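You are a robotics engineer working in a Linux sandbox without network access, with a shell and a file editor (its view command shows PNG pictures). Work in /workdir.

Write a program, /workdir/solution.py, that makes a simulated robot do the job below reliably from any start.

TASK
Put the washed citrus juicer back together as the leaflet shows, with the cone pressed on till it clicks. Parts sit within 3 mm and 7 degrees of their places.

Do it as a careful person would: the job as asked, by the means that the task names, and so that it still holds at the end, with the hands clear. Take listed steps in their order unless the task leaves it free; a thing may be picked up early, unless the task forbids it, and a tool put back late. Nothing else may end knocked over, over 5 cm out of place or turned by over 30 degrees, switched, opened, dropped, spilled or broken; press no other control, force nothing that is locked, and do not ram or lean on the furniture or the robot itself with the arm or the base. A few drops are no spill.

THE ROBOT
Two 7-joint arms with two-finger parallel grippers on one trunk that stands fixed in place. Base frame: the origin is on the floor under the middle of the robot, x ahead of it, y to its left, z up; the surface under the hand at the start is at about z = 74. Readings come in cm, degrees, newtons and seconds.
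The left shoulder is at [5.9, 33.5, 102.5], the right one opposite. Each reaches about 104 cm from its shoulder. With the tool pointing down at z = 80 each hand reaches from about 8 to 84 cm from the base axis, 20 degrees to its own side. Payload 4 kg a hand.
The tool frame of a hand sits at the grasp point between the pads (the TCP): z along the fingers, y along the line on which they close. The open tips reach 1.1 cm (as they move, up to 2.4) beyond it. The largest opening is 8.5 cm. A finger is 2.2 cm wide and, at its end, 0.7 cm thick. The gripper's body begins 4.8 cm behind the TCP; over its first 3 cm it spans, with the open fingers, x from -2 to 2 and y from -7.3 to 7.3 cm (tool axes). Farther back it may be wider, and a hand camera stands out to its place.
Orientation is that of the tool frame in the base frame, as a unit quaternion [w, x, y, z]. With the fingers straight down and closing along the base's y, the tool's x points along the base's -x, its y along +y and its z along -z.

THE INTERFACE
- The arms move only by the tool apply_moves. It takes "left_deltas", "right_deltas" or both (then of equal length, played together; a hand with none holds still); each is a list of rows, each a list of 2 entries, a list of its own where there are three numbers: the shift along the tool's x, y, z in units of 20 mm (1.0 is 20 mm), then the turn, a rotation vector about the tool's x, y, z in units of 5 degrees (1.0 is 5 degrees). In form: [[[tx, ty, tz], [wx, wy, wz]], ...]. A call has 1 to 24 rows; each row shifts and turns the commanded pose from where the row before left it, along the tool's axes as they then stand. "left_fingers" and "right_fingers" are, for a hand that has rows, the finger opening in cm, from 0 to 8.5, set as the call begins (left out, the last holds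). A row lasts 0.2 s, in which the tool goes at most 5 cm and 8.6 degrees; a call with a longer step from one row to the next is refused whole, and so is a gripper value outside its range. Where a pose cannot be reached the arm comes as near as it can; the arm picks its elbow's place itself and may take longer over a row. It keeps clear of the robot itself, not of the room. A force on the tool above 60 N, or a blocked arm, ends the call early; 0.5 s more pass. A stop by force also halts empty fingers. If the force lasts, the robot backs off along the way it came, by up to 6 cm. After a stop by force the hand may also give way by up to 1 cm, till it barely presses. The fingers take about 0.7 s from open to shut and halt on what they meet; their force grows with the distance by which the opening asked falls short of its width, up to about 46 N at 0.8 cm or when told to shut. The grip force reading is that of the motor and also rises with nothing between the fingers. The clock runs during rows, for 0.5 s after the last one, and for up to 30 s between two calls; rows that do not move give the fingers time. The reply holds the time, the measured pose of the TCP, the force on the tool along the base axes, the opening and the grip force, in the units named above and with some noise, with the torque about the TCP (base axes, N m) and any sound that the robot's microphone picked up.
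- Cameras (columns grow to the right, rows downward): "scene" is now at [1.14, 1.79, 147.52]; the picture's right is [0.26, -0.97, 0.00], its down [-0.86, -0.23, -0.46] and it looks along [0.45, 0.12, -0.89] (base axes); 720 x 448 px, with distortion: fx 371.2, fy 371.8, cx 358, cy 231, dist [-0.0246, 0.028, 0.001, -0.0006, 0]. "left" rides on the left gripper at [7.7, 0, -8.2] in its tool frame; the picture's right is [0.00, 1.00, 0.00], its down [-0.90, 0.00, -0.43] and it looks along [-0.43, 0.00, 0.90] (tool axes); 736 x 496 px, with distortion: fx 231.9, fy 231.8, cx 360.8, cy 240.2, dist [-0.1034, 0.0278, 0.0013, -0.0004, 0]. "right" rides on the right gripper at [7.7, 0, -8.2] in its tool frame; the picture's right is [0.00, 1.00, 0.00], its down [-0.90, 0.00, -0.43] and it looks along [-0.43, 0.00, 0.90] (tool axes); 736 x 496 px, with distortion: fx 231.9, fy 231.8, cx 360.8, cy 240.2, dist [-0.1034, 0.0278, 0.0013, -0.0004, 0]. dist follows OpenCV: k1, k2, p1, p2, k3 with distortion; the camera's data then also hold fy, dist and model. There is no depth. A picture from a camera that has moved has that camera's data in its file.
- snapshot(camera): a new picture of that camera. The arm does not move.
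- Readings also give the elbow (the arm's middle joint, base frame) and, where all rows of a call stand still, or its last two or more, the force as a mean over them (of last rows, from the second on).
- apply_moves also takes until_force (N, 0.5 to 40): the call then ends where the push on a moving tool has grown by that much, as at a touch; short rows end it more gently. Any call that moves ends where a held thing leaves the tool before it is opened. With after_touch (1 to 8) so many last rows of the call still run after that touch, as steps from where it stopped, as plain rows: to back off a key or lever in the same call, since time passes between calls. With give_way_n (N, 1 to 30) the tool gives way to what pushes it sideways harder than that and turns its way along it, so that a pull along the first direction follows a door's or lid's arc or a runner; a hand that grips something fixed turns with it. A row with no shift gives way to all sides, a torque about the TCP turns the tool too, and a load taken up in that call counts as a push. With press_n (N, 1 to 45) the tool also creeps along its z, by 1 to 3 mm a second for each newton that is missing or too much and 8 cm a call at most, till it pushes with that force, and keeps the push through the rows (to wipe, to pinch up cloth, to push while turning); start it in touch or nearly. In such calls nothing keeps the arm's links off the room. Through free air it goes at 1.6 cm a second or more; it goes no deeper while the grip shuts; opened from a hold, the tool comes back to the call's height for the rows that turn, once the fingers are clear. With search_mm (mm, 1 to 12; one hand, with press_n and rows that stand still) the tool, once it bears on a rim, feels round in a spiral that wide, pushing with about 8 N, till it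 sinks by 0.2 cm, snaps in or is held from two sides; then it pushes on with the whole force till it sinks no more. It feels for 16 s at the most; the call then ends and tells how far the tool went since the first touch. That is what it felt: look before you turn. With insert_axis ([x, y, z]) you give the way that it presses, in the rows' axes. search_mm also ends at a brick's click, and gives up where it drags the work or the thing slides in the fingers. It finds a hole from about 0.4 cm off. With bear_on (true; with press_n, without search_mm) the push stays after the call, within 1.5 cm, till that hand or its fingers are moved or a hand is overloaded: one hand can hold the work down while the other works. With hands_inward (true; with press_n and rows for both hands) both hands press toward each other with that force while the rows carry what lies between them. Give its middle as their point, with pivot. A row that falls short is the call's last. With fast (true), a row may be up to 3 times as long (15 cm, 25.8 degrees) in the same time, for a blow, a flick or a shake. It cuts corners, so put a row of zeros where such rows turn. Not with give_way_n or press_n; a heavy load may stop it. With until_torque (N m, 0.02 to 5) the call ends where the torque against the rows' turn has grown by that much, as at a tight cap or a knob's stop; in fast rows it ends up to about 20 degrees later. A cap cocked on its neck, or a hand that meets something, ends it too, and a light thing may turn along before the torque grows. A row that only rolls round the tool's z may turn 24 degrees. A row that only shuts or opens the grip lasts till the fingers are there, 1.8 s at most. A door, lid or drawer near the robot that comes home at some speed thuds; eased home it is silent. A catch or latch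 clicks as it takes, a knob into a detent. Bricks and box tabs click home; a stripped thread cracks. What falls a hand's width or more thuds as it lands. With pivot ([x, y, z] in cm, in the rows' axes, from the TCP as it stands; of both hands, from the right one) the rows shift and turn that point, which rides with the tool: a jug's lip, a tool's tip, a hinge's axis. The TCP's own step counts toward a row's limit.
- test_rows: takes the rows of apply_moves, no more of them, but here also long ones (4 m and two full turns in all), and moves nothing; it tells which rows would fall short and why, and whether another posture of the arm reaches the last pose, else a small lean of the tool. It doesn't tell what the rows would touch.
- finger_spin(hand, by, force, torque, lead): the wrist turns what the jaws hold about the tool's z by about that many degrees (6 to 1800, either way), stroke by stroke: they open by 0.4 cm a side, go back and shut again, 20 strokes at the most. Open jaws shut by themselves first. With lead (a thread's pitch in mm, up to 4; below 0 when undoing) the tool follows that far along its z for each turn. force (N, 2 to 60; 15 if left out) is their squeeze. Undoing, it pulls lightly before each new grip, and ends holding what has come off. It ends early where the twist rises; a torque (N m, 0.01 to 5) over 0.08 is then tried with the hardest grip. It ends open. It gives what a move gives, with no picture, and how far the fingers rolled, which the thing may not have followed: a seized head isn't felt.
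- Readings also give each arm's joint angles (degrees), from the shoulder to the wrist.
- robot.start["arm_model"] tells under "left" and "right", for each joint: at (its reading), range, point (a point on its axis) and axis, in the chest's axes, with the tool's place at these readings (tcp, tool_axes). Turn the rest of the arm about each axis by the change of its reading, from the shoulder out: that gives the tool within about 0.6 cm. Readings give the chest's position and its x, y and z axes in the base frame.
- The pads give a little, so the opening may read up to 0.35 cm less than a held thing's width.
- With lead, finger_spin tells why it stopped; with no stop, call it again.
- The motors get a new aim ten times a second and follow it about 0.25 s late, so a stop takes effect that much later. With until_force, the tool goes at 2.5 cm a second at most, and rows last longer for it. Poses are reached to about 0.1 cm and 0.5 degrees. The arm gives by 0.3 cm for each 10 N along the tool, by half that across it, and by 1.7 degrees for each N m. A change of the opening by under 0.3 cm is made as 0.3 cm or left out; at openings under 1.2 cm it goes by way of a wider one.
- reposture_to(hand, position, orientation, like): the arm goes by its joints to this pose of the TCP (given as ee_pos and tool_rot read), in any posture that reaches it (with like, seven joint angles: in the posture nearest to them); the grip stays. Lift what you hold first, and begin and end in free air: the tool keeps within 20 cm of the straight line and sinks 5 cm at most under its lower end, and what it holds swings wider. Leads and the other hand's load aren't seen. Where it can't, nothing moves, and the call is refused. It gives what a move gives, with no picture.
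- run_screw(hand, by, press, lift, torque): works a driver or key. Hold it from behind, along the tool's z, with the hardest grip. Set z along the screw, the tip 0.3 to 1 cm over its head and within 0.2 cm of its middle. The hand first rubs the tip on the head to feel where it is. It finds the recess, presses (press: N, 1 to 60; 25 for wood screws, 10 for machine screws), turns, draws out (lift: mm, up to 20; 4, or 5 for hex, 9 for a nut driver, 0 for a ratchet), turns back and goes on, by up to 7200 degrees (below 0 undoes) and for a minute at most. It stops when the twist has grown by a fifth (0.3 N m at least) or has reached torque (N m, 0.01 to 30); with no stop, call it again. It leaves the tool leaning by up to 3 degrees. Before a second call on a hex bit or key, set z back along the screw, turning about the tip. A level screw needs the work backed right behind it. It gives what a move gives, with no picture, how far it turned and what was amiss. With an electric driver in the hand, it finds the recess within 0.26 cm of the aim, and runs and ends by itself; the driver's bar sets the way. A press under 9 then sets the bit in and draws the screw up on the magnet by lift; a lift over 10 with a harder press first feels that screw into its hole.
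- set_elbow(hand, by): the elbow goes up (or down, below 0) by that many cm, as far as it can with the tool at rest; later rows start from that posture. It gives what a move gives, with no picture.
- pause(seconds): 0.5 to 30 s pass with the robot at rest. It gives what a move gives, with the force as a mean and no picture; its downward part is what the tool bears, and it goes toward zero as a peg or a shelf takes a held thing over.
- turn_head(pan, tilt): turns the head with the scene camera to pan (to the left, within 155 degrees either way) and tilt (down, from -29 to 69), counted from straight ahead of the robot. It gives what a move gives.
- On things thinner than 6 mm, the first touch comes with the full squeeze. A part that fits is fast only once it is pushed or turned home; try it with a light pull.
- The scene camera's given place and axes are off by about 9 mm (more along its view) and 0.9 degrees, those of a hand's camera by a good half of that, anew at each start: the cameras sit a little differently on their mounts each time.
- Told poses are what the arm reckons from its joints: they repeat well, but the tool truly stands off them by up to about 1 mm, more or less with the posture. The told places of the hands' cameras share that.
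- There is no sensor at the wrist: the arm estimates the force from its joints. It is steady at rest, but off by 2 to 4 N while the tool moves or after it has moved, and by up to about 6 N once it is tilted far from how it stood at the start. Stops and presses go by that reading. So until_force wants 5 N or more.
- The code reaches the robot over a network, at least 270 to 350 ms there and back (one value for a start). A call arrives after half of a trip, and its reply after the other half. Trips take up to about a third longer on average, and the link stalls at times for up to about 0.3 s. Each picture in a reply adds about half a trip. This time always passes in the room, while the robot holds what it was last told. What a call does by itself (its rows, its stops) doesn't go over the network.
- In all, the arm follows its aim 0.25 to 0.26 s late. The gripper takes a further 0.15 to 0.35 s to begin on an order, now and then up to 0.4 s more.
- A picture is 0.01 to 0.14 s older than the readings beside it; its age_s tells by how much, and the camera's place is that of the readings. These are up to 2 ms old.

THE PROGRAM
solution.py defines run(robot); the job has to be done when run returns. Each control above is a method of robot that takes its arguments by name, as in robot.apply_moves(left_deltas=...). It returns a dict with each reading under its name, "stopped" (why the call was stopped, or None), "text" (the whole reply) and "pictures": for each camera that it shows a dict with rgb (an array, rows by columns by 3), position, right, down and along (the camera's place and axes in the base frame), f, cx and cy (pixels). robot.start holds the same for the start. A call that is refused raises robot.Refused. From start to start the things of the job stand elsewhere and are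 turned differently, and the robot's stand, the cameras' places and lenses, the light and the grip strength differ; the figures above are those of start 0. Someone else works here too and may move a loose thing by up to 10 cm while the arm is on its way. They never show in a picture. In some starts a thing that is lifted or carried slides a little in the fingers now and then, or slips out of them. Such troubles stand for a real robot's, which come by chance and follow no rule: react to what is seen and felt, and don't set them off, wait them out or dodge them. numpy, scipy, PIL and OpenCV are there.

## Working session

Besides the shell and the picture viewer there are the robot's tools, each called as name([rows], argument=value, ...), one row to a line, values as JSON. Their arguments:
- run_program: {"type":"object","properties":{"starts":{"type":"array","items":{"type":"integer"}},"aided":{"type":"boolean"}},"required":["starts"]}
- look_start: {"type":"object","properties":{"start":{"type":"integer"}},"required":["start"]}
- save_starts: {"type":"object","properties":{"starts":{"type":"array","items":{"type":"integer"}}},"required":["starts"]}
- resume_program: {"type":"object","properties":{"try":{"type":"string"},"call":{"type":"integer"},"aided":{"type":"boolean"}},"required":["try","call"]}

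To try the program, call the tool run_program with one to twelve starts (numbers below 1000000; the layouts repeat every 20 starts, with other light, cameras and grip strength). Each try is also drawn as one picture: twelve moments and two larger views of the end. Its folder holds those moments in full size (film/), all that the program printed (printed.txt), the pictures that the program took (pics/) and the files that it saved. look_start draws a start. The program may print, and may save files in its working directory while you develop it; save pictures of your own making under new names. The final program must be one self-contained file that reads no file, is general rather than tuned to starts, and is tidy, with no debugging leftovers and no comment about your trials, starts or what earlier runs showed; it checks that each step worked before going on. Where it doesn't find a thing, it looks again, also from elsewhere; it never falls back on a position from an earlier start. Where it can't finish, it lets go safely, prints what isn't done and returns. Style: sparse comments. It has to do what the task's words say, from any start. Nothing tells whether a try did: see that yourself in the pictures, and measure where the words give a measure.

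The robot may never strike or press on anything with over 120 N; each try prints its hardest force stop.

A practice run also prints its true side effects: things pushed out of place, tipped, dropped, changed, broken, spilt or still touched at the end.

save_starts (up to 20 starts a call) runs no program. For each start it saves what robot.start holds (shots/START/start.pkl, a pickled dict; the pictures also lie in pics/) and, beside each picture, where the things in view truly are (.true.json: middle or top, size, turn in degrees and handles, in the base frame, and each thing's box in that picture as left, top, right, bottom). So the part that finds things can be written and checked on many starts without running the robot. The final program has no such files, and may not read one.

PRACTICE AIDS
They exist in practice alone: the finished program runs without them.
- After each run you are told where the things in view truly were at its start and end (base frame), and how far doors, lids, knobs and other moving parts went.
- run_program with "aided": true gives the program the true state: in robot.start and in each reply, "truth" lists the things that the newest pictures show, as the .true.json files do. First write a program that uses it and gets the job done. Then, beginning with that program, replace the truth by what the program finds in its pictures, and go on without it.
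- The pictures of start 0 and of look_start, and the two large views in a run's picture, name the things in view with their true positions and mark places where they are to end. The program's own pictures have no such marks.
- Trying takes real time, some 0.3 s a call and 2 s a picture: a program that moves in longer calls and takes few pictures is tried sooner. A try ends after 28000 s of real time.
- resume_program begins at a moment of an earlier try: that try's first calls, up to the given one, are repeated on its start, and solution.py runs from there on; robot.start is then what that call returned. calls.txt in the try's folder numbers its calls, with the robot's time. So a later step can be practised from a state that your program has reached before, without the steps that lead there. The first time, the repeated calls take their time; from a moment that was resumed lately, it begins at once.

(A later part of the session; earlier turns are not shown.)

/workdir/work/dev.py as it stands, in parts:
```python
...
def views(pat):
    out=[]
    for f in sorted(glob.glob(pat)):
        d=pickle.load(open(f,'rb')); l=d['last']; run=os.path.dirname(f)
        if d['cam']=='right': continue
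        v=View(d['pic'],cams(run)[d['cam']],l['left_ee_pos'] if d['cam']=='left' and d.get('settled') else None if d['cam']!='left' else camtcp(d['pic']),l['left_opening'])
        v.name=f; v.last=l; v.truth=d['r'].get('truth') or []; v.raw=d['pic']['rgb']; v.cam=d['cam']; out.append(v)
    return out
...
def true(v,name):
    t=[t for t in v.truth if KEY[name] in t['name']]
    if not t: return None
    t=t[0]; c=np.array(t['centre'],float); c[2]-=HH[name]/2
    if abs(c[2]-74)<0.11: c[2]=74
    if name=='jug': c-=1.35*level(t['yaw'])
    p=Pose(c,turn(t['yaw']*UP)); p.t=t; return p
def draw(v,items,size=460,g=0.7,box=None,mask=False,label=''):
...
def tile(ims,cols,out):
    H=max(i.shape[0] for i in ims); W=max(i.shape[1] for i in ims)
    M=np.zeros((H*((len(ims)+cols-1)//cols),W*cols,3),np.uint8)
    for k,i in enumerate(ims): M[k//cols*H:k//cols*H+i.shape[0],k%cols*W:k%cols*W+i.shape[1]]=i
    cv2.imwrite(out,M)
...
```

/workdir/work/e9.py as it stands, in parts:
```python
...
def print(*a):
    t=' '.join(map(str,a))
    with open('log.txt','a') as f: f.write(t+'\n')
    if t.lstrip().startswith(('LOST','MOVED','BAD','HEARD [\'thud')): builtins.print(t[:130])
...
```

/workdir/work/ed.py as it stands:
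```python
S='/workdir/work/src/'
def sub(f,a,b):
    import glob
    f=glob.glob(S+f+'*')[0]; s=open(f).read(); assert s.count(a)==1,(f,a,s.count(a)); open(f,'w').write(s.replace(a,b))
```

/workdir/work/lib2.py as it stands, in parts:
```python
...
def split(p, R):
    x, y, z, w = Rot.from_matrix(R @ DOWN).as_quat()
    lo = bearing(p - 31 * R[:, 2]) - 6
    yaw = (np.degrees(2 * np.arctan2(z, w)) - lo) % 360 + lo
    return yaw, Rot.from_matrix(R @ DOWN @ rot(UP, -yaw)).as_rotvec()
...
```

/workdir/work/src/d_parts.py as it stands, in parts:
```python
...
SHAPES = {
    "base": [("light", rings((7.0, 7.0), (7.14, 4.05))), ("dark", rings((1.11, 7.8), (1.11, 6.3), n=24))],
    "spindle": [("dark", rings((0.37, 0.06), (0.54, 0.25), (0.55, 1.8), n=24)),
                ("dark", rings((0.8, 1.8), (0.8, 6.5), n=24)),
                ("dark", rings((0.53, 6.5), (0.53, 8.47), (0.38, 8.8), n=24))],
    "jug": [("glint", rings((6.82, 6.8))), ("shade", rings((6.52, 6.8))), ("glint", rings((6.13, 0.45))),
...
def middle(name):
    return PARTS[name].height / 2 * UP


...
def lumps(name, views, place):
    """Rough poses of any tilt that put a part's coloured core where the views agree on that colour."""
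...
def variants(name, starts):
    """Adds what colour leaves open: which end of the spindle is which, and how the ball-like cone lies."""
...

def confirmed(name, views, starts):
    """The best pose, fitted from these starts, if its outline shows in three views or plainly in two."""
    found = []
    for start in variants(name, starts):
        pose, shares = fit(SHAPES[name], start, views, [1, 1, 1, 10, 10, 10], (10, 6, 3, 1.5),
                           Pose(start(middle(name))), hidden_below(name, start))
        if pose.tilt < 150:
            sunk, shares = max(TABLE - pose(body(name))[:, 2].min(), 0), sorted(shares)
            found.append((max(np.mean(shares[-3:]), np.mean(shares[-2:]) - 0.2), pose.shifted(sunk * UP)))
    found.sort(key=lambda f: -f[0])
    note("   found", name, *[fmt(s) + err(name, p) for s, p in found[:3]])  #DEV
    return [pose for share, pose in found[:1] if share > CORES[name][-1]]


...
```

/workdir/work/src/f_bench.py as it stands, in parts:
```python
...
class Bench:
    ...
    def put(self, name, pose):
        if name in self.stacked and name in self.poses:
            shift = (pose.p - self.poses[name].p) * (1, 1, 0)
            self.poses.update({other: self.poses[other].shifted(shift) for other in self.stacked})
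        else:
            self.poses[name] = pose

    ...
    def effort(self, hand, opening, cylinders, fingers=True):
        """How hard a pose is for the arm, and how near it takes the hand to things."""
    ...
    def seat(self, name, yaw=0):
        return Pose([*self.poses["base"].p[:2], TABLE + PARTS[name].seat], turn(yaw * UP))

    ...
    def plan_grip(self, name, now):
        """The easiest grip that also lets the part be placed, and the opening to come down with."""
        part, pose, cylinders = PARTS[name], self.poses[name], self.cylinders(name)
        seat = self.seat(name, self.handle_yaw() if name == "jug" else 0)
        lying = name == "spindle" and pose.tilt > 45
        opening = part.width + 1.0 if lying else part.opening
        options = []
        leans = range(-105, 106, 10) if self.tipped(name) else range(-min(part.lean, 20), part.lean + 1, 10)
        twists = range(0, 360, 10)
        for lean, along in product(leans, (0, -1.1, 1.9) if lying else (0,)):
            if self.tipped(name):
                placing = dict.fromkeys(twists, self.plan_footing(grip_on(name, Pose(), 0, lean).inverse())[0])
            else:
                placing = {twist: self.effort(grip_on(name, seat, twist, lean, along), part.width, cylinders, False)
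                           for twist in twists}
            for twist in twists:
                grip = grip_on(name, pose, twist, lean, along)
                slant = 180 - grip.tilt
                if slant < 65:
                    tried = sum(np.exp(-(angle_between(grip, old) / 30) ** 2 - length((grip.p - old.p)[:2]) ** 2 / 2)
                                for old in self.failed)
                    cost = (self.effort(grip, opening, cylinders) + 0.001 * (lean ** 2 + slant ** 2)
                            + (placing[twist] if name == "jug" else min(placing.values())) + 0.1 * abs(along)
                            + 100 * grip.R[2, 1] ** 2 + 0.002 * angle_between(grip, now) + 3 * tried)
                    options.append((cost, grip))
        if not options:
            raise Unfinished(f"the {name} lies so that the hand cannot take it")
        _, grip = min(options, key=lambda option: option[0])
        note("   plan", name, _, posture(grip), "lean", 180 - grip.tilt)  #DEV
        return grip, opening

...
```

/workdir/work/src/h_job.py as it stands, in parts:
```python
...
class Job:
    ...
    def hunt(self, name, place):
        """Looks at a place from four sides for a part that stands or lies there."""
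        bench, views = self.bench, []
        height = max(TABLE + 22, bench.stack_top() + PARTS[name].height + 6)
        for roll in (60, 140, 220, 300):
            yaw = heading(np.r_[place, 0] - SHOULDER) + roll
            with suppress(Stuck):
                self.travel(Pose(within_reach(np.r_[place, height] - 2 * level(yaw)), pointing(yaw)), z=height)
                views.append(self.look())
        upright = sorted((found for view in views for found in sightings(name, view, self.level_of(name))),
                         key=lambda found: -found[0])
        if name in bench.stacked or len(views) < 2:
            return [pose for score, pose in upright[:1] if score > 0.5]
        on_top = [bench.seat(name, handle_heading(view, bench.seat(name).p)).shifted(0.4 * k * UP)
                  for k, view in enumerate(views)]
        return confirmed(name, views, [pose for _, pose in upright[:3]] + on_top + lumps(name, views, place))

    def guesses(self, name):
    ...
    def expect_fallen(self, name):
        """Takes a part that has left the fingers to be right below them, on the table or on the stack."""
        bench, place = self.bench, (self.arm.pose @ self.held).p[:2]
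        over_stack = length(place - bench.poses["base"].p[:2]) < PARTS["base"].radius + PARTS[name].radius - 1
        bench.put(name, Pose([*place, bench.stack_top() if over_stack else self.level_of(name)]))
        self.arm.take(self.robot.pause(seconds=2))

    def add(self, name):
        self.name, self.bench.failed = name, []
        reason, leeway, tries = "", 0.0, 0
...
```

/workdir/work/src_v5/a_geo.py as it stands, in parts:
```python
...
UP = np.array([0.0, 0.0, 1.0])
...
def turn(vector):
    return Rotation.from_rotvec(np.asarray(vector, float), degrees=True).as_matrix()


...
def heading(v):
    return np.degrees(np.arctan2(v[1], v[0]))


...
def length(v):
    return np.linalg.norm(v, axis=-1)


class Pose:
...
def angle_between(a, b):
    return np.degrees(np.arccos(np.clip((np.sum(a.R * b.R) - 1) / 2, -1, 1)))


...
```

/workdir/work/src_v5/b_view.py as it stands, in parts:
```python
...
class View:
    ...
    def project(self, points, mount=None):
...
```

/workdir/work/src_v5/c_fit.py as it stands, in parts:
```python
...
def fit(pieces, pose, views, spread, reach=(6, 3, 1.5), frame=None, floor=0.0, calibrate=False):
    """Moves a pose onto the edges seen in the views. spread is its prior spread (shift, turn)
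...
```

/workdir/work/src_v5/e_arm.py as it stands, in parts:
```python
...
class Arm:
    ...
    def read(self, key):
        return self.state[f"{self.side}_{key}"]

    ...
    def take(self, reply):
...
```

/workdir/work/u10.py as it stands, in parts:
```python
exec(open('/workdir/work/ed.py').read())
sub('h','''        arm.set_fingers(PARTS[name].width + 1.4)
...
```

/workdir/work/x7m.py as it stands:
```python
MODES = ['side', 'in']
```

run_program(starts=[145,146,147,148,149,150], aided=true)

```text
start 145: the program ran to its end; ended at 512 s after 202 calls; force stops 0; side effects: none; picture: runs/037_start145/film.png
truly, at the start (base frame, cm): juicer motor base middle [44.6, 8.4, 77.9], turned 151.0 degrees; drive spindle middle [42.0, 23.9, 78.8], turned -126.0 degrees; juice jug middle [36.5, -12.5, 77.4], turned 3.0 degrees; pulp strainer middle [56.5, 30.3, 75.5], turned -103.0 degrees; dust cover middle [58.4, -12.3, 77.8], turned -89.0 degrees; reamer cone middle [29.6, 31.8, 76.6], turned -80.0 degrees; spindle holder middle [42.0, 23.9, 75.0], turned -126.0 degrees; leaflet middle [77.5, 13.9, 87.3], turned -90.0 degrees; ice pack middle [39.5, -46.5, 75.1], turned -90.0 degrees; short divider middle [52.3, -55.0, 77.4], turned -90.0 degrees; long divider middle [56.4, -55.0, 77.4], turned -90.0 degrees; peg rack middle [54.5, -55.0, 75.5], turned -90.0 degrees; dressing pot middle [40.5, -56.0, 76.0], turned -90.0 degrees
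truly, at the end (base frame, cm): juicer motor base middle [44.6, 8.4, 77.9], turned 151.0 degrees; drive spindle middle [44.6, 8.4, 84.6], turned -147.0 degrees; juice jug middle [44.6, 7.0, 83.6], turned -90.0 degrees; pulp strainer middle [44.7, 8.4, 87.5], turned -103.0 degrees; dust cover middle [58.4, -12.3, 77.8], turned -89.0 degrees; reamer cone middle [41.4, 10.6, 88.8], turned 53.0 degrees; ice pack middle [39.5, -46.5, 75.1], turned -90.0 degrees; spindle holder middle [42.3, 24.3, 75.0], turned -126.0 degrees; dressing pot middle [40.5, -56.0, 76.0], turned -90.0 degrees; short divider middle [52.3, -55.0, 77.4], turned -90.0 degrees; long divider middle [56.4, -55.0, 77.4], turned -90.0 degrees; peg rack middle [54.5, -55.0, 75.5], turned -90.0 degrees
SABOTAGE side [38.52 18.92 77.30] 7.24
DROPPED cone [39.22 21.04 92.41] 
AGAIN cone
AGAIN cone
AGAIN cone
HUNT cone
STAND True [-0.03 -0.04 -0.15] 25.13 [-56.62 41.70 8.01 169.94]
SABOTAGE in [-1.73 1.00 0.00]
DROPPED cone [42.79 9.48 93.27] 
HUNT cone
SEARCH cone
Stopped: the cone was not found.
Not in place: cone, cover.
The cone is not pressed home.

start 146: the program ran to its end; ended at 598 s after 234 calls; force stops 0; side effects: none; picture: runs/037_start146/film.png
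truly, at the start (base frame, cm): juicer motor base middle [49.2, 11.5, 77.9], turned -180.0 degrees; drive spindle middle [28.4, 17.5, 78.8], turned -76.0 degrees; juice jug middle [28.3, -17.7, 77.4], turned -87.0 degrees; pulp strainer middle [44.1, 32.3, 75.5], turned 160.0 degrees; dust cover middle [47.1, -12.6, 77.8], turned 26.0 degrees; reamer cone middle [26.7, 32.7, 76.6], turned 57.0 degrees; spindle holder middle [28.4, 17.5, 75.0], turned -76.0 degrees; leaflet middle [71.6, -2.7, 87.3], turned -88.0 degrees
truly, at the end (base frame, cm): juicer motor base middle [49.2, 11.5, 77.9], turned -180.0 degrees; drive spindle middle [49.3, 11.6, 84.6], turned -58.0 degrees; juice jug middle [49.3, 10.2, 83.6], turned -90.0 degrees; pulp strainer middle [49.4, 11.6, 87.5], turned 160.0 degrees; dust cover middle [47.1, -12.6, 77.8], turned 26.0 degrees; reamer cone middle [48.1, 8.5, 89.2], turned 130.0 degrees; ice pack middle [34.5, -46.5, 75.1], turned -90.0 degrees; dressing pot middle [35.5, -56.0, 76.0], turned -90.0 degrees; short divider middle [47.3, -55.0, 77.4], turned -90.0 degrees; spindle holder middle [28.4, 17.5, 75.0], turned -76.0 degrees; long divider middle [51.4, -55.0, 77.4], turned -90.0 degrees; peg rack middle [49.5, -55.0, 75.5], turned -90.0 degrees; lunch box middle [44.5, -75.5, 77.0], turned -90.0 degrees
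SABOTAGE side [42.06 35.29 77.30] 19.67
DROPPED cone [41.75 33.20 92.31] 
HUNT cone
STAND True [0.08 -0.03 -0.03] 65.21 [-38.62 37.08 63.11 182.02]
SABOTAGE in [-1.37 -3.76 0.00]
DROPPED cone [47.82 7.70 93.25] 
HUNT cone
TOUCHED cone [0.00 -0.03 2.20]
AGAIN cone
TOUCHED cone [0.03 -0.00 2.04]
AGAIN cone
TOUCHED cone [-0.06 -0.08 2.11]
AGAIN cone
SEARCH cone
TOUCHED cone [0.02 0.04 1.97]
AGAIN cone
TOUCHED cone [-0.11 -0.15 1.78]
AGAIN cone
TOUCHED cone [0.12 0.17 1.99]
AGAIN cone
Stopped: the cone was not found.
Not in place: cone, cover.
The cone is not pressed home.

start 147: the program ran to its end; ended at 764 s after 331 calls; force stops 0; side effects: none; picture: runs/037_start147/film.png
truly, at the start (base frame, cm): juicer motor base middle [47.2, 14.6, 77.9], turned 9.0 degrees; drive spindle middle [27.3, 16.1, 78.8], turned -63.0 degrees; juice jug middle [32.4, -14.2, 77.4], turned 104.0 degrees; pulp strainer middle [43.0, 38.7, 75.5], turned 9.0 degrees; dust cover middle [55.4, -8.0, 77.8], turned -92.0 degrees; reamer cone middle [26.4, 43.2, 76.6], turned 124.0 degrees; leaflet middle [74.6, 21.9, 87.3], turned -89.0 degrees; spindle holder middle [27.3, 16.1, 75.0], turned -63.0 degrees; ice pack middle [34.5, -41.5, 75.1], turned -90.0 degrees; long divider middle [51.4, -50.0, 77.4], turned -90.0 degrees; short divider middle [47.3, -50.0, 77.4], turned -90.0 degrees; peg rack middle [49.5, -50.0, 75.5], turned -90.0 degrees
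truly, at the end (base frame, cm): juicer motor base middle [47.1, 14.6, 77.9], turned 10.0 degrees; drive spindle middle [47.1, 14.7, 84.6], turned -110.0 degrees; juice jug middle [47.1, 13.3, 83.6], turned -89.0 degrees; pulp strainer middle [47.1, 14.7, 87.5], turned -5.0 degrees; dust cover middle [47.2, 14.7, 91.2], turned -92.0 degrees; reamer cone middle [47.1, 14.7, 89.3], turned -163.0 degrees; dressing pot middle [35.5, -51.0, 76.0], turned -90.0 degrees; short divider middle [47.3, -50.0, 77.4], turned -90.0 degrees; ice pack middle [34.5, -41.5, 75.1], turned -90.0 degrees; long divider middle [51.4, -50.0, 77.4], turned -90.0 degrees; spindle holder middle [27.3, 16.1, 75.0], turned -63.0 degrees; peg rack middle [49.5, -50.0, 75.5], turned -90.0 degrees; lunch box middle [44.5, -70.5, 77.0], turned -90.0 degrees
AGAIN strainer
SABOTAGE side [37.80 34.03 77.30] 10.94
DROPPED cone [37.35 32.04 92.36] 
AGAIN cone
AGAIN cone
AGAIN cone
HUNT cone
STAND True [-0.03 0.02 -0.13] 54.96 [-41.21 36.35 47.76 187.73]
SABOTAGE in [-0.69 3.94 0.00]
DROPPED cone [46.31 18.63 93.29] 
AGAIN cone
MISSED cone the cone did not lie right between the fingers
MISSED cone the cone did not lie right between the fingers
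HUNT cone
SEARCH cone
AGAIN cone
MISSED cone the cone did not lie right between the fingers
HUNT cone
SEARCH cone
SLIDE cover [-0.32 -0.00 0.00]

start 148: the program ran to its end; ended at 406 s after 156 calls; force stops 0; side effects: none; picture: runs/037_start148/film.png
truly, at the start (base frame, cm): juicer motor base middle [47.7, 17.0, 77.9], turned -90.0 degrees; drive spindle middle [35.7, 28.2, 78.8], turned -95.0 degrees; juice jug middle [34.2, -7.5, 77.4], turned -80.0 degrees; pulp strainer middle [42.6, 43.3, 75.5], turned -36.0 degrees; dust cover middle [54.4, -15.6, 77.8], turned -160.0 degrees; reamer cone middle [28.8, 13.9, 76.6], turned -38.0 degrees; spindle holder middle [35.7, 28.2, 75.0], turned -95.0 degrees; leaflet middle [67.9, 21.1, 87.3], turned -87.0 degrees; short divider middle [47.3, -45.0, 77.4], turned -90.0 degrees; long divider middle [51.4, -45.0, 77.4], turned -90.0 degrees; ice pack middle [34.5, -36.5, 75.1], turned -90.0 degrees; peg rack middle [49.5, -45.0, 75.5], turned -90.0 degrees; dressing pot middle [35.5, -46.0, 76.0], turned -90.0 degrees
truly, at the end (base frame, cm): juicer motor base middle [47.7, 17.0, 77.9], turned -90.0 degrees; drive spindle middle [47.7, 17.0, 84.6], turned -91.0 degrees; juice jug middle [47.7, 15.6, 83.6], turned -91.0 degrees; pulp strainer middle [47.8, 16.9, 87.5], turned -35.0 degrees; dust cover middle [54.4, -15.6, 77.8], turned -160.0 degrees; reamer cone middle [51.6, 17.8, 88.8], turned -85.0 degrees; dressing pot middle [35.5, -46.0, 76.0], turned -90.0 degrees; short divider middle [47.3, -45.0, 77.4], turned -90.0 degrees; spindle holder middle [35.7, 28.2, 75.0], turned -95.0 degrees; long divider middle [51.4, -45.0, 77.4], turned -90.0 degrees; ice pack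 middle [34.5, -36.5, 75.1], turned -90.0 degrees; peg rack middle [49.5, -45.0, 75.5], turned -90.0 degrees; lunch box middle [44.5, -65.5, 77.0], turned -90.0 degrees; leaflet middle [67.9, 21.1, 87.3], turned -87.0 degrees
DROPPED jug [34.01 -6.13 88.15] 
SABOTAGE side [52.37 29.72 77.30] 28.90
MISSED cone the arm could not get there
SABOTAGE in [2.00 0.00 0.00]
DROPPED cone [49.75 16.94 93.60] 
HUNT cone
SEARCH cone
Stopped: the cone was not found.
Not in place: cone, cover.
The cone is not pressed home.

start 149: the program ran to its end; ended at 601 s after 267 calls; force stops 0; side effects: none; picture: runs/037_start149/film.png
truly, at the start (base frame, cm): juicer motor base middle [44.9, 12.5, 77.9], turned -89.0 degrees; drive spindle middle [35.0, 25.0, 78.8], turned -81.0 degrees; juice jug middle [30.9, -7.0, 77.4], turned 86.0 degrees; pulp strainer middle [31.9, 40.0, 75.5], turned 84.0 degrees; dust cover middle [47.7, -6.5, 77.8], turned -81.0 degrees; reamer cone middle [27.9, 14.8, 76.6], turned 156.0 degrees; spindle holder middle [35.0, 25.0, 75.0], turned -81.0 degrees; leaflet middle [72.8, 9.1, 87.3], turned -76.0 degrees; ice pack middle [34.5, -41.5, 75.1], turned -90.0 degrees; long divider middle [51.4, -50.0, 77.4], turned -90.0 degrees; short divider middle [47.3, -50.0, 77.4], turned -90.0 degrees; peg rack middle [49.5, -50.0, 75.5], turned -90.0 degrees; dressing pot middle [35.5, -51.0, 76.0], turned -90.0 degrees
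truly, at the end (base frame, cm): juicer motor base middle [44.9, 12.5, 77.9], turned -89.0 degrees; drive spindle middle [45.0, 12.5, 84.6], turned -88.0 degrees; juice jug middle [45.0, 11.1, 83.6], turned -90.0 degrees; pulp strainer middle [44.8, 12.5, 87.5], turned 85.0 degrees; dust cover middle [44.9, 12.6, 91.2], turned -81.0 degrees; reamer cone middle [45.0, 12.5, 89.3], turned -18.0 degrees; dressing pot middle [35.5, -51.0, 76.0], turned -90.0 degrees; short divider middle [47.3, -50.0, 77.4], turned -90.0 degrees; spindle holder middle [35.0, 25.0, 75.0], turned -81.0 degrees; ice pack middle [34.5, -41.5, 75.1], turned -90.0 degrees; long divider middle [51.4, -50.0, 77.4], turned -90.0 degrees; peg rack middle [49.5, -50.0, 75.5], turned -90.0 degrees; lunch box middle [44.5, -70.5, 77.0], turned -90.0 degrees
AGAIN jug
DROPPED strainer [39.91 30.51 94.98] thud
SABOTAGE side [30.45 40.51 77.30] 16.22
DROPPED cone [29.99 38.28 92.38] 
HUNT cone
STAND True [0.01 -0.02 -0.12] 44.95 [-46.50 37.61 36.01 200.67]
SABOTAGE in [-0.69 3.94 0.00]
DROPPED cone [44.23 16.72 93.47] 
AGAIN cone
AGAIN cone
AGAIN cone
HUNT cone
SEARCH cone

start 150: the program ran to its end; ended at 558 s after 237 calls; force stops 0; side effects: none; picture: runs/037_start150/film.png
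truly, at the start (base frame, cm): juicer motor base middle [52.0, 20.0, 77.9], turned -113.0 degrees; drive spindle middle [37.0, 24.3, 78.8], turned -58.0 degrees; juice jug middle [36.8, -2.6, 77.4], turned -111.0 degrees; pulp strainer middle [54.5, 39.3, 75.5], turned 173.0 degrees; dust cover middle [57.9, -10.1, 77.8], turned -90.0 degrees; reamer cone middle [31.7, 34.8, 76.6], turned 51.0 degrees; spindle holder middle [37.0, 24.3, 75.0], turned -58.0 degrees; leaflet middle [79.0, 13.3, 87.3], turned -98.0 degrees
truly, at the end (base frame, cm): juicer motor base middle [52.0, 20.0, 77.9], turned -113.0 degrees; drive spindle middle [52.0, 20.0, 84.6], turned -53.0 degrees; juice jug middle [52.0, 18.7, 83.6], turned -90.0 degrees; pulp strainer middle [52.0, 20.0, 87.5], turned -177.0 degrees; dust cover middle [51.9, 20.0, 91.2], turned -70.0 degrees; reamer cone middle [52.0, 20.0, 89.3], turned 62.0 degrees; dressing pot middle [40.5, -51.0, 76.0], turned -90.0 degrees; spindle holder middle [37.0, 24.3, 75.0], turned -58.0 degrees; ice pack middle [39.5, -41.5, 75.1], turned -90.0 degrees; short divider middle [52.3, -50.0, 77.4], turned -90.0 degrees; long divider middle [56.4, -50.0, 77.4], turned -90.0 degrees; peg rack middle [54.5, -50.0, 75.5], turned -90.0 degrees; lunch box middle [49.5, -70.5, 77.0], turned -90.0 degrees
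SABOTAGE side [56.64 32.67 77.30] 11.08
DROPPED cone [56.72 34.87 92.37] 
HUNT cone
STAND True [-0.00 -0.03 -0.06] 64.84 [-11.40 34.27 64.71 178.13]
SABOTAGE in [2.00 0.00 0.00]
DROPPED cone [53.96 20.01 93.28] 
HUNT cone
SEARCH cone
STAND True [0.01 -0.07 -0.02] 64.90 [-11.27 34.11 64.83 177.96]
```

```bash
cd /workdir && for s in 145 146 147 148 149 150; do echo "== $s"; awk '/SABOTAGE in/{p=1} p' runs/037_start$s/log.txt | grep -v "press\|cover" | cut -c1-150 | head -16; done; cat > work/t55.py <<'E'
exec(open('/workdir/work/dev.py').read())
ims=[]
for s in range(145,151):
    run=f'/workdir/runs/037_start{s}'
    L=open(run+'/log.txt').read().splitlines(); n=int([l for l in L if 'SABOTAGE in' in l][0].split()[0])
    hs=[f for f in sorted(glob.glob(run+'/snap*hunt.pkl'),key=lambda f:int(f.split('snap_')[1].split('_')[0])) if int(f.split('snap_')[1].split('_')[0])>n][:4]
    for f in hs[:3]:
        v=views(f)[0]; t=true(v,'cone'); st=true(v,'strainer')
        uv=v.project(st.p+2*UP); ims.append(draw(v,[],270,box=(*uv,105),label='t%s'%t.t['tilt']))
    print(s,t.t)
tile(ims,6,'work/o.png')
E
python work/t55.py
```

```text
== 145
 40 349.0 SABOTAGE in [-1.73 1.00 0.00]
 40 356.5 DROPPED cone [42.79 9.48 93.27] 
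 40 359.3    plan cone 1.30 [-33.04 48.35 58.50 183.04] lean 0.00
 41 362.1    track cone 0.37 e[1.38 -0.99 2.70]t0.3/107
 41 362.1 HUNT cone
 45 377.6    found cone 0.52e[30.77 20.18 -12.52]t126.1/107 0.50e[31.00 9.10 -11.30]t95.5/107 0.50e[3.29 -2.26 -0.10]t5.4/107
 45 377.6 SEARCH cone
 50 417.8    found cone 0.53e[29.04 9.20 -10.43]t116.7/107 0.52e[28.86 8.88 -9.79]t6.7/107 0.52e[28.86 8.88 -9.79]t6.7/107
 54 449.0    found cone 0.60e[29.25 -2.77 -11.76]t104.2/107 0.56e[29.44 -2.16 -12.39]t113.2/107 0.53e[30.75 -2.08 -11.82]t108.9/107
 58 487.1    found cone 0.50e[-1.48 -4.11 -9.97]t122.6/107 0.48e[3.18 -1.84 0.02]t6.9/107 0.48e[2.47 -3.23 2.70]t19.2/107
 58 511.4 end cpu 108.54 calls 202.00
== 146
 35 330.9 SABOTAGE in [-1.37 -3.76 0.00]
 35 339.1 DROPPED cone [47.82 7.70 93.25] 
 35 342.1    plan cone 1.10 [-31.57 53.13 60.72 161.57] lean 0.00
 36 345.7    track cone 0.32 e[0.29 -1.02 2.57]t0.0/4
 36 345.7 HUNT cone
 40 361.1    found cone 0.78e[0.06 0.00 -0.02]t3.7/4 0.58e[16.35 -5.70 -10.23]t6.5/4 0.58e[16.35 -5.70 -10.23]t6.5/4
 40 361.1    plan cone 86.35 [-53.63 37.75 40.61 285.44] lean 40.64
 41 384.6    track cone 0.94 e[0.00 0.04 0.18]t3.7/4
 41 384.6    plan cone 86.17 [-53.63 37.75 40.61 285.44] lean 40.64
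 42 388.4    track cone 0.90 e[0.02 0.02 0.13]t3.7/4
 42 393.0 TOUCHED cone [0.00 -0.03 2.20]
 42 393.0 AGAIN cone
 42 393.0    plan cone 86.96 [-23.62 38.11 24.27 131.50] lean 27.14
 43 398.1    track cone 0.80 e[0.05 0.01 0.05]t3.8/4
 43 398.1    plan cone 86.84 [-23.62 38.11 24.27 131.50] lean 27.14
 44 401.8    track cone 0.77 e[0.04 0.01 0.08]t3.7/4
== 147
 42 373.4 SABOTAGE in [-0.69 3.94 0.00]
 42 381.8 DROPPED cone [46.31 18.63 93.29] 
 42 384.7    plan cone 0.91 [-20.19 47.47 58.16 180.19] lean 0.00
 43 387.7    track cone 0.46 e[0.28 0.43 2.07]t0.4/13
 43 387.7    plan cone 0.91 [-20.19 47.47 58.16 180.19] lean 0.00
 44 391.1    track cone 0.43 e[0.37 0.51 2.05]t0.1/13
 45 396.2    track cone 0.24 e[-0.02 0.71 2.16]t0.3/13
 45 396.2 AGAIN cone
 45 396.2    plan cone 0.91 [-20.19 47.47 58.16 180.19] lean 0.00
 46 400.0    track cone 0.44 e[0.27 0.38 2.04]t0.2/13
 46 400.0    plan cone 0.91 [-20.19 47.47 58.16 180.19] lean 0.00
 47 403.3    track cone 0.49 e[0.37 0.50 2.02]t0.3/13
 48 408.5    track cone 0.38 e[0.04 0.49 2.28]t0.7/13
 48 411.4    shut cone 4.96
 48 413.2 MISSED cone the cone did not lie right between the fingers
 48 413.2    plan cone 1.16 [-20.19 47.47 58.16 250.19] lean 0.00
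== 148
 27 234.2 SABOTAGE in [2.00 0.00 0.00]
 27 238.6 DROPPED cone [49.75 16.94 93.60] 
 27 241.4    plan cone 1.40 [-20.59 50.88 59.59 140.59] lean 0.00
 28 244.8    track cone 0.30 e[-1.31 -0.78 2.76]t0.2/107
 28 244.8 HUNT cone
 32 259.4    found cone 0.45e[16.61 -11.88 0.44]t113.2/107 0.45e[0.51 0.32 0.93]t128.3/107 0.44e[11.03 19.42 -3.71]t7.3/107
 32 259.4 SEARCH cone
 37 300.9    found cone 0.47e[8.54 19.28 -11.49]t115.9/107 0.45e[-1.80 -0.77 0.56]t72.1/107 0.45e[-1.48 -0.66 0.82]t115.5/107
 41 337.8    found cone 0.56e[7.71 8.66 -10.29]t116.3/107 0.51e[-3.75 -1.29 -0.11]t6.3/107 0.51e[7.81 8.67 -10.45]t146.0/107
 45 379.1    found cone 0.54e[9.40 -14.69 -12.39]t117.2/107 0.52e[9.61 -14.72 -11.53]t75.9/107 0.48e[9.43 -15.85 -10.73]t95.7/107
 45 405.5 end cpu 102.68 calls 156.00
== 149
 40 375.7 SABOTAGE in [-0.69 3.94 0.00]
 40 384.1 DROPPED cone [44.23 16.72 93.47] 
 40 387.0    plan cone 1.14 [-24.12 46.34 57.78 184.12] lean 0.00
 41 392.5    track cone 0.53 e[0.40 0.47 2.08]t0.1/13
 41 392.5    plan cone 0.96 [-24.12 46.34 57.78 184.12] lean 0.00
 42 396.3    track cone 0.49 e[0.45 0.44 2.06]t0.1/13
 43 401.4    track cone 0.28 e[-0.11 0.51 2.06]t0.2/13
 43 401.4 AGAIN cone
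 43 401.4    plan cone 0.96 [-24.12 46.34 57.78 184.12] lean 0.00
 44 405.1    track cone 0.48 e[0.40 0.42 2.05]t0.2/13
 44 405.1    plan cone 0.96 [-24.12 46.34 57.78 184.12] lean 0.00
 45 408.5    track cone 0.49 e[0.47 0.46 2.07]t0.2/13
 46 413.7    track cone 0.26 e[-0.14 0.55 2.06]t0.1/13
 46 413.7 AGAIN cone
 46 413.7    plan cone 0.96 [-24.12 46.34 57.78 184.12] lean 0.00
 47 417.5    track cone 0.50 e[0.44 0.45 2.08]t0.2/13
== 150
 35 325.2 SABOTAGE in [2.00 0.00 0.00]
 35 332.7 DROPPED cone [53.96 20.01 93.28] 
 35 335.5    plan cone 1.35 [-15.72 53.80 61.08 145.72] lean 0.00
 36 338.4    track cone 0.23 e[-1.66 0.50 2.80]t0.1/107
 36 338.4 HUNT cone
 40 353.4    found cone 0.52e[0.16 -0.20 -0.16]t116.8/107 0.50e[18.86 9.54 -11.53]t112.5/107 0.46e[17.78 9.62 -11.10]t111.5/107
 40 353.4 SEARCH cone
 45 394.0    found cone 0.82e[0.04 -0.09 0.05]t106.8/107 0.54e[-8.51 -0.58 -11.55]t117.3/107 0.53e[-8.56 -1.05 -9.70]t114.9/107
 45 394.0    plan cone 35.77 [-14.41 60.02 74.87 200.26] lean 11.83
 46 418.6    track cone 0.82 e[-0.02 -0.08 -0.03]t107.0/107
 46 418.6    plan cone 35.60 [-14.41 60.02 74.87 200.26] lean 11.83
 47 422.1    track cone 0.74 e[0.02 -0.07 0.02]t106.8/107
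 48 427.1    track cone 0.66 e[-0.01 -0.07 0.04]t107.2/107
 48 429.8    shut cone 5.40
 48 447.7 STAND True [0.01 -0.07 -0.02] 64.90 [-11.27 34.11 64.83 177.96]
 48 449.3    plan cone 0.16 [-48.02 47.13 39.03 178.02] lean 0.00
145 {'name': 'reamer cone', 'centre': [41.4, 10.6, 88.8], 'size': [5.4, 5.4, 5.2], 'yaw': 53.0, 'tilt': 107, 'foot_top_z': [85.1, 92.4]}
146 {'name': 'reamer cone', 'centre': [48.0, 8.2, 89.1], 'size': [5.4, 5.4, 5.2], 'yaw': 130.0, 'tilt': 4, 'foot_top_z': [86.3, 92.0]}
147 {'name': 'reamer cone', 'centre': [46.3, 18.1, 89.5], 'size': [5.4, 5.4, 5.2], 'yaw': -174.0, 'tilt': 14, 'foot_top_z': [86.3, 92.8]}
148 {'name': 'reamer cone', 'centre': [51.6, 17.8, 88.8], 'size': [5.4, 5.4, 5.2], 'yaw': -85.0, 'tilt': 107, 'foot_top_z': [85.1, 92.4]}
149 {'name': 'reamer cone', 'centre': [44.2, 15.7, 89.5], 'size': [5.4, 5.4, 5.2], 'yaw': -16.0, 'tilt': 13, 'foot_top_z': [86.1, 92.9]}
150 {'name': 'reamer cone', 'centre': [55.9, 19.4, 88.8], 'size': [5.4, 5.4, 5.2], 'yaw': 67.0, 'tilt': 107, 'foot_top_z': [84.5, 93.0]}
```

View /workdir/work/o.png

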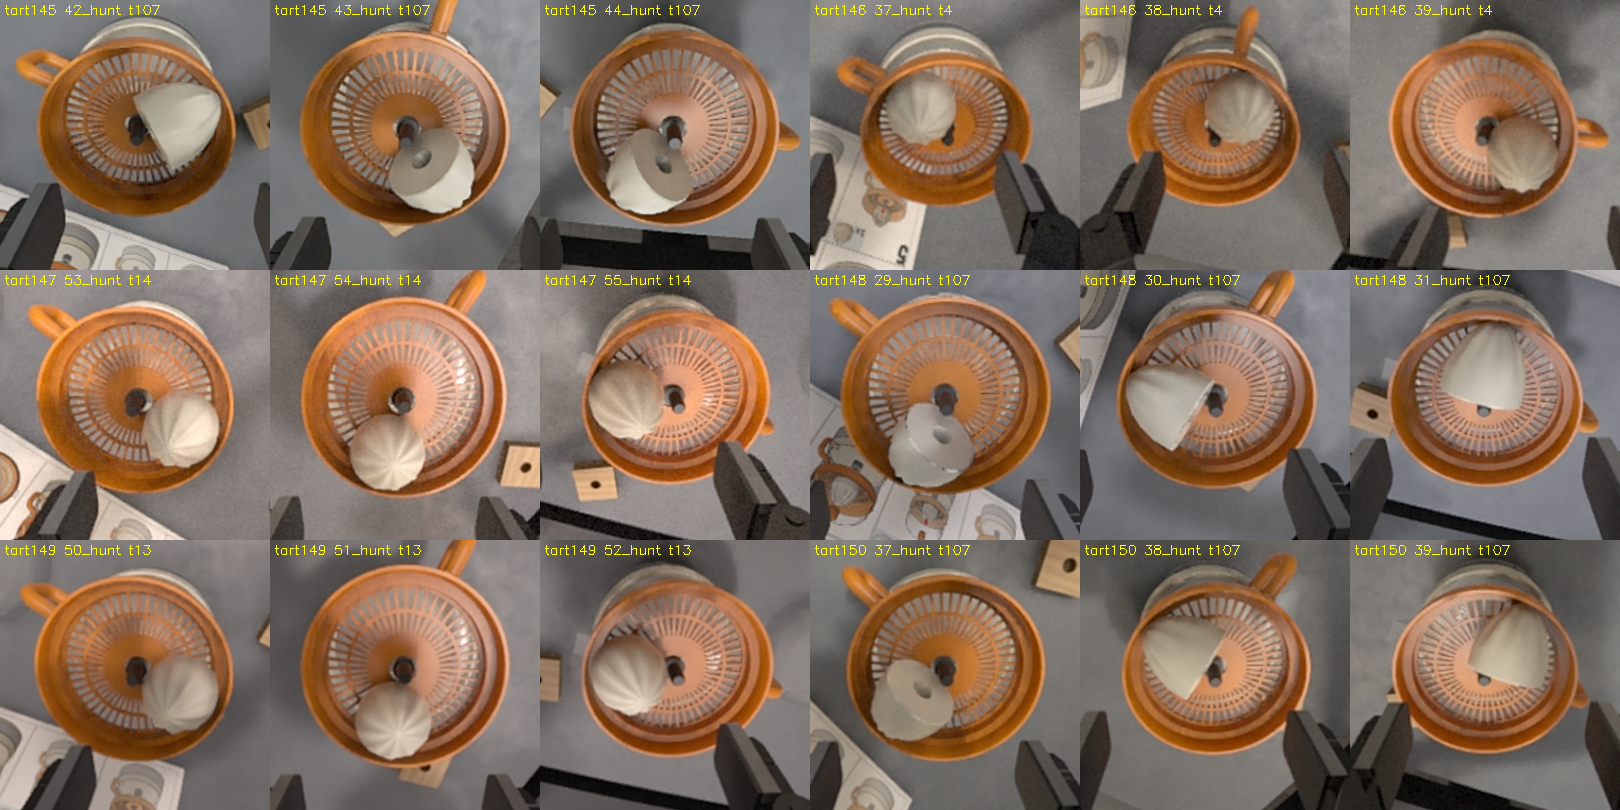

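```bash
cd /workdir && python - <<'E'
exec(open('/workdir/work/ed.py').read())
sub('d','''def confirmed(name, views, starts):
    """The best pose, fitted from these starts, if its outline shows in three views or plainly in two."""
    found = []
    for start in variants(name, starts):
''','''def beside_spindle(seat):
    """The ways the cone rests in the strainer: upright, or lying with its tip outward."""
    rests = [Pose([3.4, 0, 0]), Pose([1.45, 0, 2.75], turn([0, 107, 0]))]
    return [seat @ Pose(R=turn(yaw * UP)) @ rest for yaw in range(0, 360, 20) for rest in rests]


def confirmed(name, views, starts):
    """The best pose, fitted from these starts, if its outline shows in three views or plainly in two."""
    found = []
    for start in starts:
''')
sub('h','''        return confirmed(name, views, [pose for _, pose in upright[:3]] + on_top + lumps(name, views, place))
''','''        starts = variants(name, [pose for _, pose in upright[:3]] + on_top + lumps(name, views, place))
        return confirmed(name, views, starts + (beside_spindle(bench.seat(name)) if name == "cone" else []))
''')
E
cat > work/t56.py <<'E'
exec(open('/workdir/work/dev.py').read())
import time
def note(*a): print(*a)
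for s in range(145,151):
    run=f'/workdir/runs/037_start{s}'
    L=open(run+'/log.txt').read().splitlines(); n=int([l for l in L if 'SABOTAGE in' in l][0].split()[0])
    hs=[f for f in sorted(glob.glob(run+'/snap*hunt.pkl'),key=lambda f:int(f.split('snap_')[1].split('_')[0])) if int(f.split('snap_')[1].split('_')[0])>n][:4]
    V=[views(f)[0] for f in hs]; t=true(V[1],'cone').t; st=true(V[1],'strainer'); t0=time.process_time()
    def err(name,p): return 'e%s t%d/%d'%(p(middle('cone'))-t['centre'],p.tilt,t['tilt'])
    R=confirmed('cone',V,beside_spindle(Pose([*st.p[:2],86.8])))
    for p in R: print('  ',s,np.array(fit(SHAPES['cone'],p,V,[0]*6,(1.5,))[1]),'head',int(heading(p.axis)),'out',int(heading(p(middle('cone'))-st.p)),time.process_time()-t0)
E
python work/t56.py
```

```text
   found cone 0.83e[-0.07  0.01  0.07] t106/107 0.77e[-0.08 -0.01  0.05] t109/107 0.46e[ 5.6  -5.95  0.07] t112/107
   145 [0.82 0.79 0.63 0.89] head 141 out 146 6.010382691
   found cone 0.78e[ 0.07  0.   -0.03] t3/4 0.77e[ 0.03  0.01 -0.02] t3/4 0.47e[1.87 6.44 0.39] t2/4
   146 [0.7  0.78 0.75 0.74] head -89 out -111 5.9331981339999995
   found cone 0.82e[0.02 0.12 0.01] t14/14 0.80e[0.03 0.12 0.01] t14/14 0.77e[-0.01  0.15  0.04] t12/14
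   147 [0.76 0.9  0.7  0.77] head -80 out 101 6.331995429000001
   found cone 0.85e[ 0.05 -0.01  0.01] t106/107 0.84e[ 0.05 -0.01  0.01] t106/107 0.48e[-6.97 -2.22  0.86] t5/107
   148 [0.75 0.9  0.71 0.9 ] head 2 out 12 5.0764434949999995
   found cone 0.76e[-0.01  0.04  0.02] t13/13 0.76e[-0.02  0.05  0.02] t13/13 0.45e[-0.12  1.11 -1.46] t116/13
   149 [0.67 0.84 0.74 0.6 ] head -80 out 102 7.37130728
   found cone 0.84e[ 0.03 -0.1   0.07] t106/107 0.83e[ 0.03 -0.1   0.07] t106/107 0.47e[-7.92  1.97  0.27] t107/107
   150 [0.76 0.73 0.84 0.88] head 6 out -8 6.3169180600000026
```

```bash
cd /workdir && python - <<'E'
exec(open('/workdir/work/ed.py').read())
sub('f','''        opening = part.width + 1.0 if lying else part.opening
''','''        outward = (pose(middle(name)) - seat.p) * (1, 1, 0)
        in_strainer = name == "cone" and length(outward) < 6   # there the fingers have room only along its wall
        opening = part.width + 1.0 if lying or in_strainer else part.opening
''')
sub('f','''product(leans, (0, -1.1, 1.9) if lying else (0,)):''','''product(leans, (0, -1.1, 1.9) if lying else (0.3 * in_strainer,)):''')
sub('f','''                    cost = (self.effort(grip, opening, cylinders) + 0.001 * (lean ** 2 + slant ** 2)
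''','''                    cost = (self.effort(grip, opening, cylinders, not in_strainer) + 0.001 * (lean ** 2 + slant ** 2)
''')
sub('f','''                            + 100 * grip.R[2, 1] ** 2 + 0.002 * angle_between(grip, now) + 3 * tried)
''','''                            + 100 * grip.R[2, 1] ** 2 + 10 * in_strainer * (grip.R[:, 1] @ outward) ** 2
                            + 0.002 * angle_between(grip, now) + 3 * tried)
''')
sub('h','''        self.arm.take(self.robot.pause(seconds=2))
''','''        self.arm.take(self.robot.pause(seconds=2))
        for pose in self.hunt(name, place) if over_stack else []:
            bench.put(name, pose)
''')
E
sed -n 78,120p work/src/f_bench.py; echo "MODES = ['in', 'in']" > work/x7m.py; python work/build.py work/x7.py work/x7m.py
```

```text
        propped = Pose(PARTS["cone"].radius * np.sin(np.radians(tilt)) * UP, turn(tilt * hinge / length(hinge)))
        hands = [Pose(place, turn(yaw * UP)) @ propped @ held.inverse()
                 for place in self.cleared for yaw in range(0, 360, 10)]
        cylinders = self.cylinders("cone")
        return min(((self.effort(hand, PARTS["cone"].opening, cylinders), hand) for hand in hands), key=lambda h: h[0])

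    def plan_grip(self, name, now):
        """The easiest grip that also lets the part be placed, and the opening to come down with."""
        part, pose, cylinders = PARTS[name], self.poses[name], self.cylinders(name)
        seat = self.seat(name, self.handle_yaw() if name == "jug" else 0)
        lying = name == "spindle" and pose.tilt > 45
        outward = (pose(middle(name)) - seat.p) * (1, 1, 0)
        in_strainer = name == "cone" and length(outward) < 6   # there the fingers have room only along its wall
        opening = part.width + 1.0 if lying or in_strainer else part.opening
        options = []
        leans = range(-105, 106, 10) if self.tipped(name) else range(-min(part.lean, 20), part.lean + 1, 10)
        twists = range(0, 360, 10)
        for lean, along in product(leans, (0, -1.1, 1.9) if lying else (0.3 * in_strainer,)):
            if self.tipped(name):
                placing = dict.fromkeys(twists, self.plan_footing(grip_on(name, Pose(), 0, lean).inverse())[0])
            else:
                placing = {twist: self.effort(grip_on(name, seat, twist, lean, along), part.width, cylinders, False)
                           for twist in twists}
            for twist in twists:
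                grip = grip_on(name, pose, twist, lean, along)
                slant = 180 - grip.tilt
                if slant < 65:
                    tried = sum(np.exp(-(angle_between(grip, old) / 30) ** 2 - length((grip.p - old.p)[:2]) ** 2 / 2)
                                for old in self.failed)
                    cost = (self.effort(grip, opening, cylinders, not in_strainer) + 0.001 * (lean ** 2 + slant ** 2)
                            + (placing[twist] if name == "jug" else min(placing.values())) + 0.1 * abs(along)
                            + 100 * grip.R[2, 1] ** 2 + 10 * in_strainer * (grip.R[:, 1] @ outward) ** 2
                            + 0.002 * angle_between(grip, now) + 3 * tried)
                    options.append((cost, grip))
        if not options:
            raise Unfinished(f"the {name} lies so that the hand cannot take it")
        _, grip = min(options, key=lambda option: option[0])
        note("   plan", name, _, posture(grip), "lean", 180 - grip.tilt)  #DEV
        return grip, opening

    def plan_yaw(self, name, held, now):
        """The turn of the held part on the stack that is easiest on the hand."""
        if name == "jug":
1387 lines
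```

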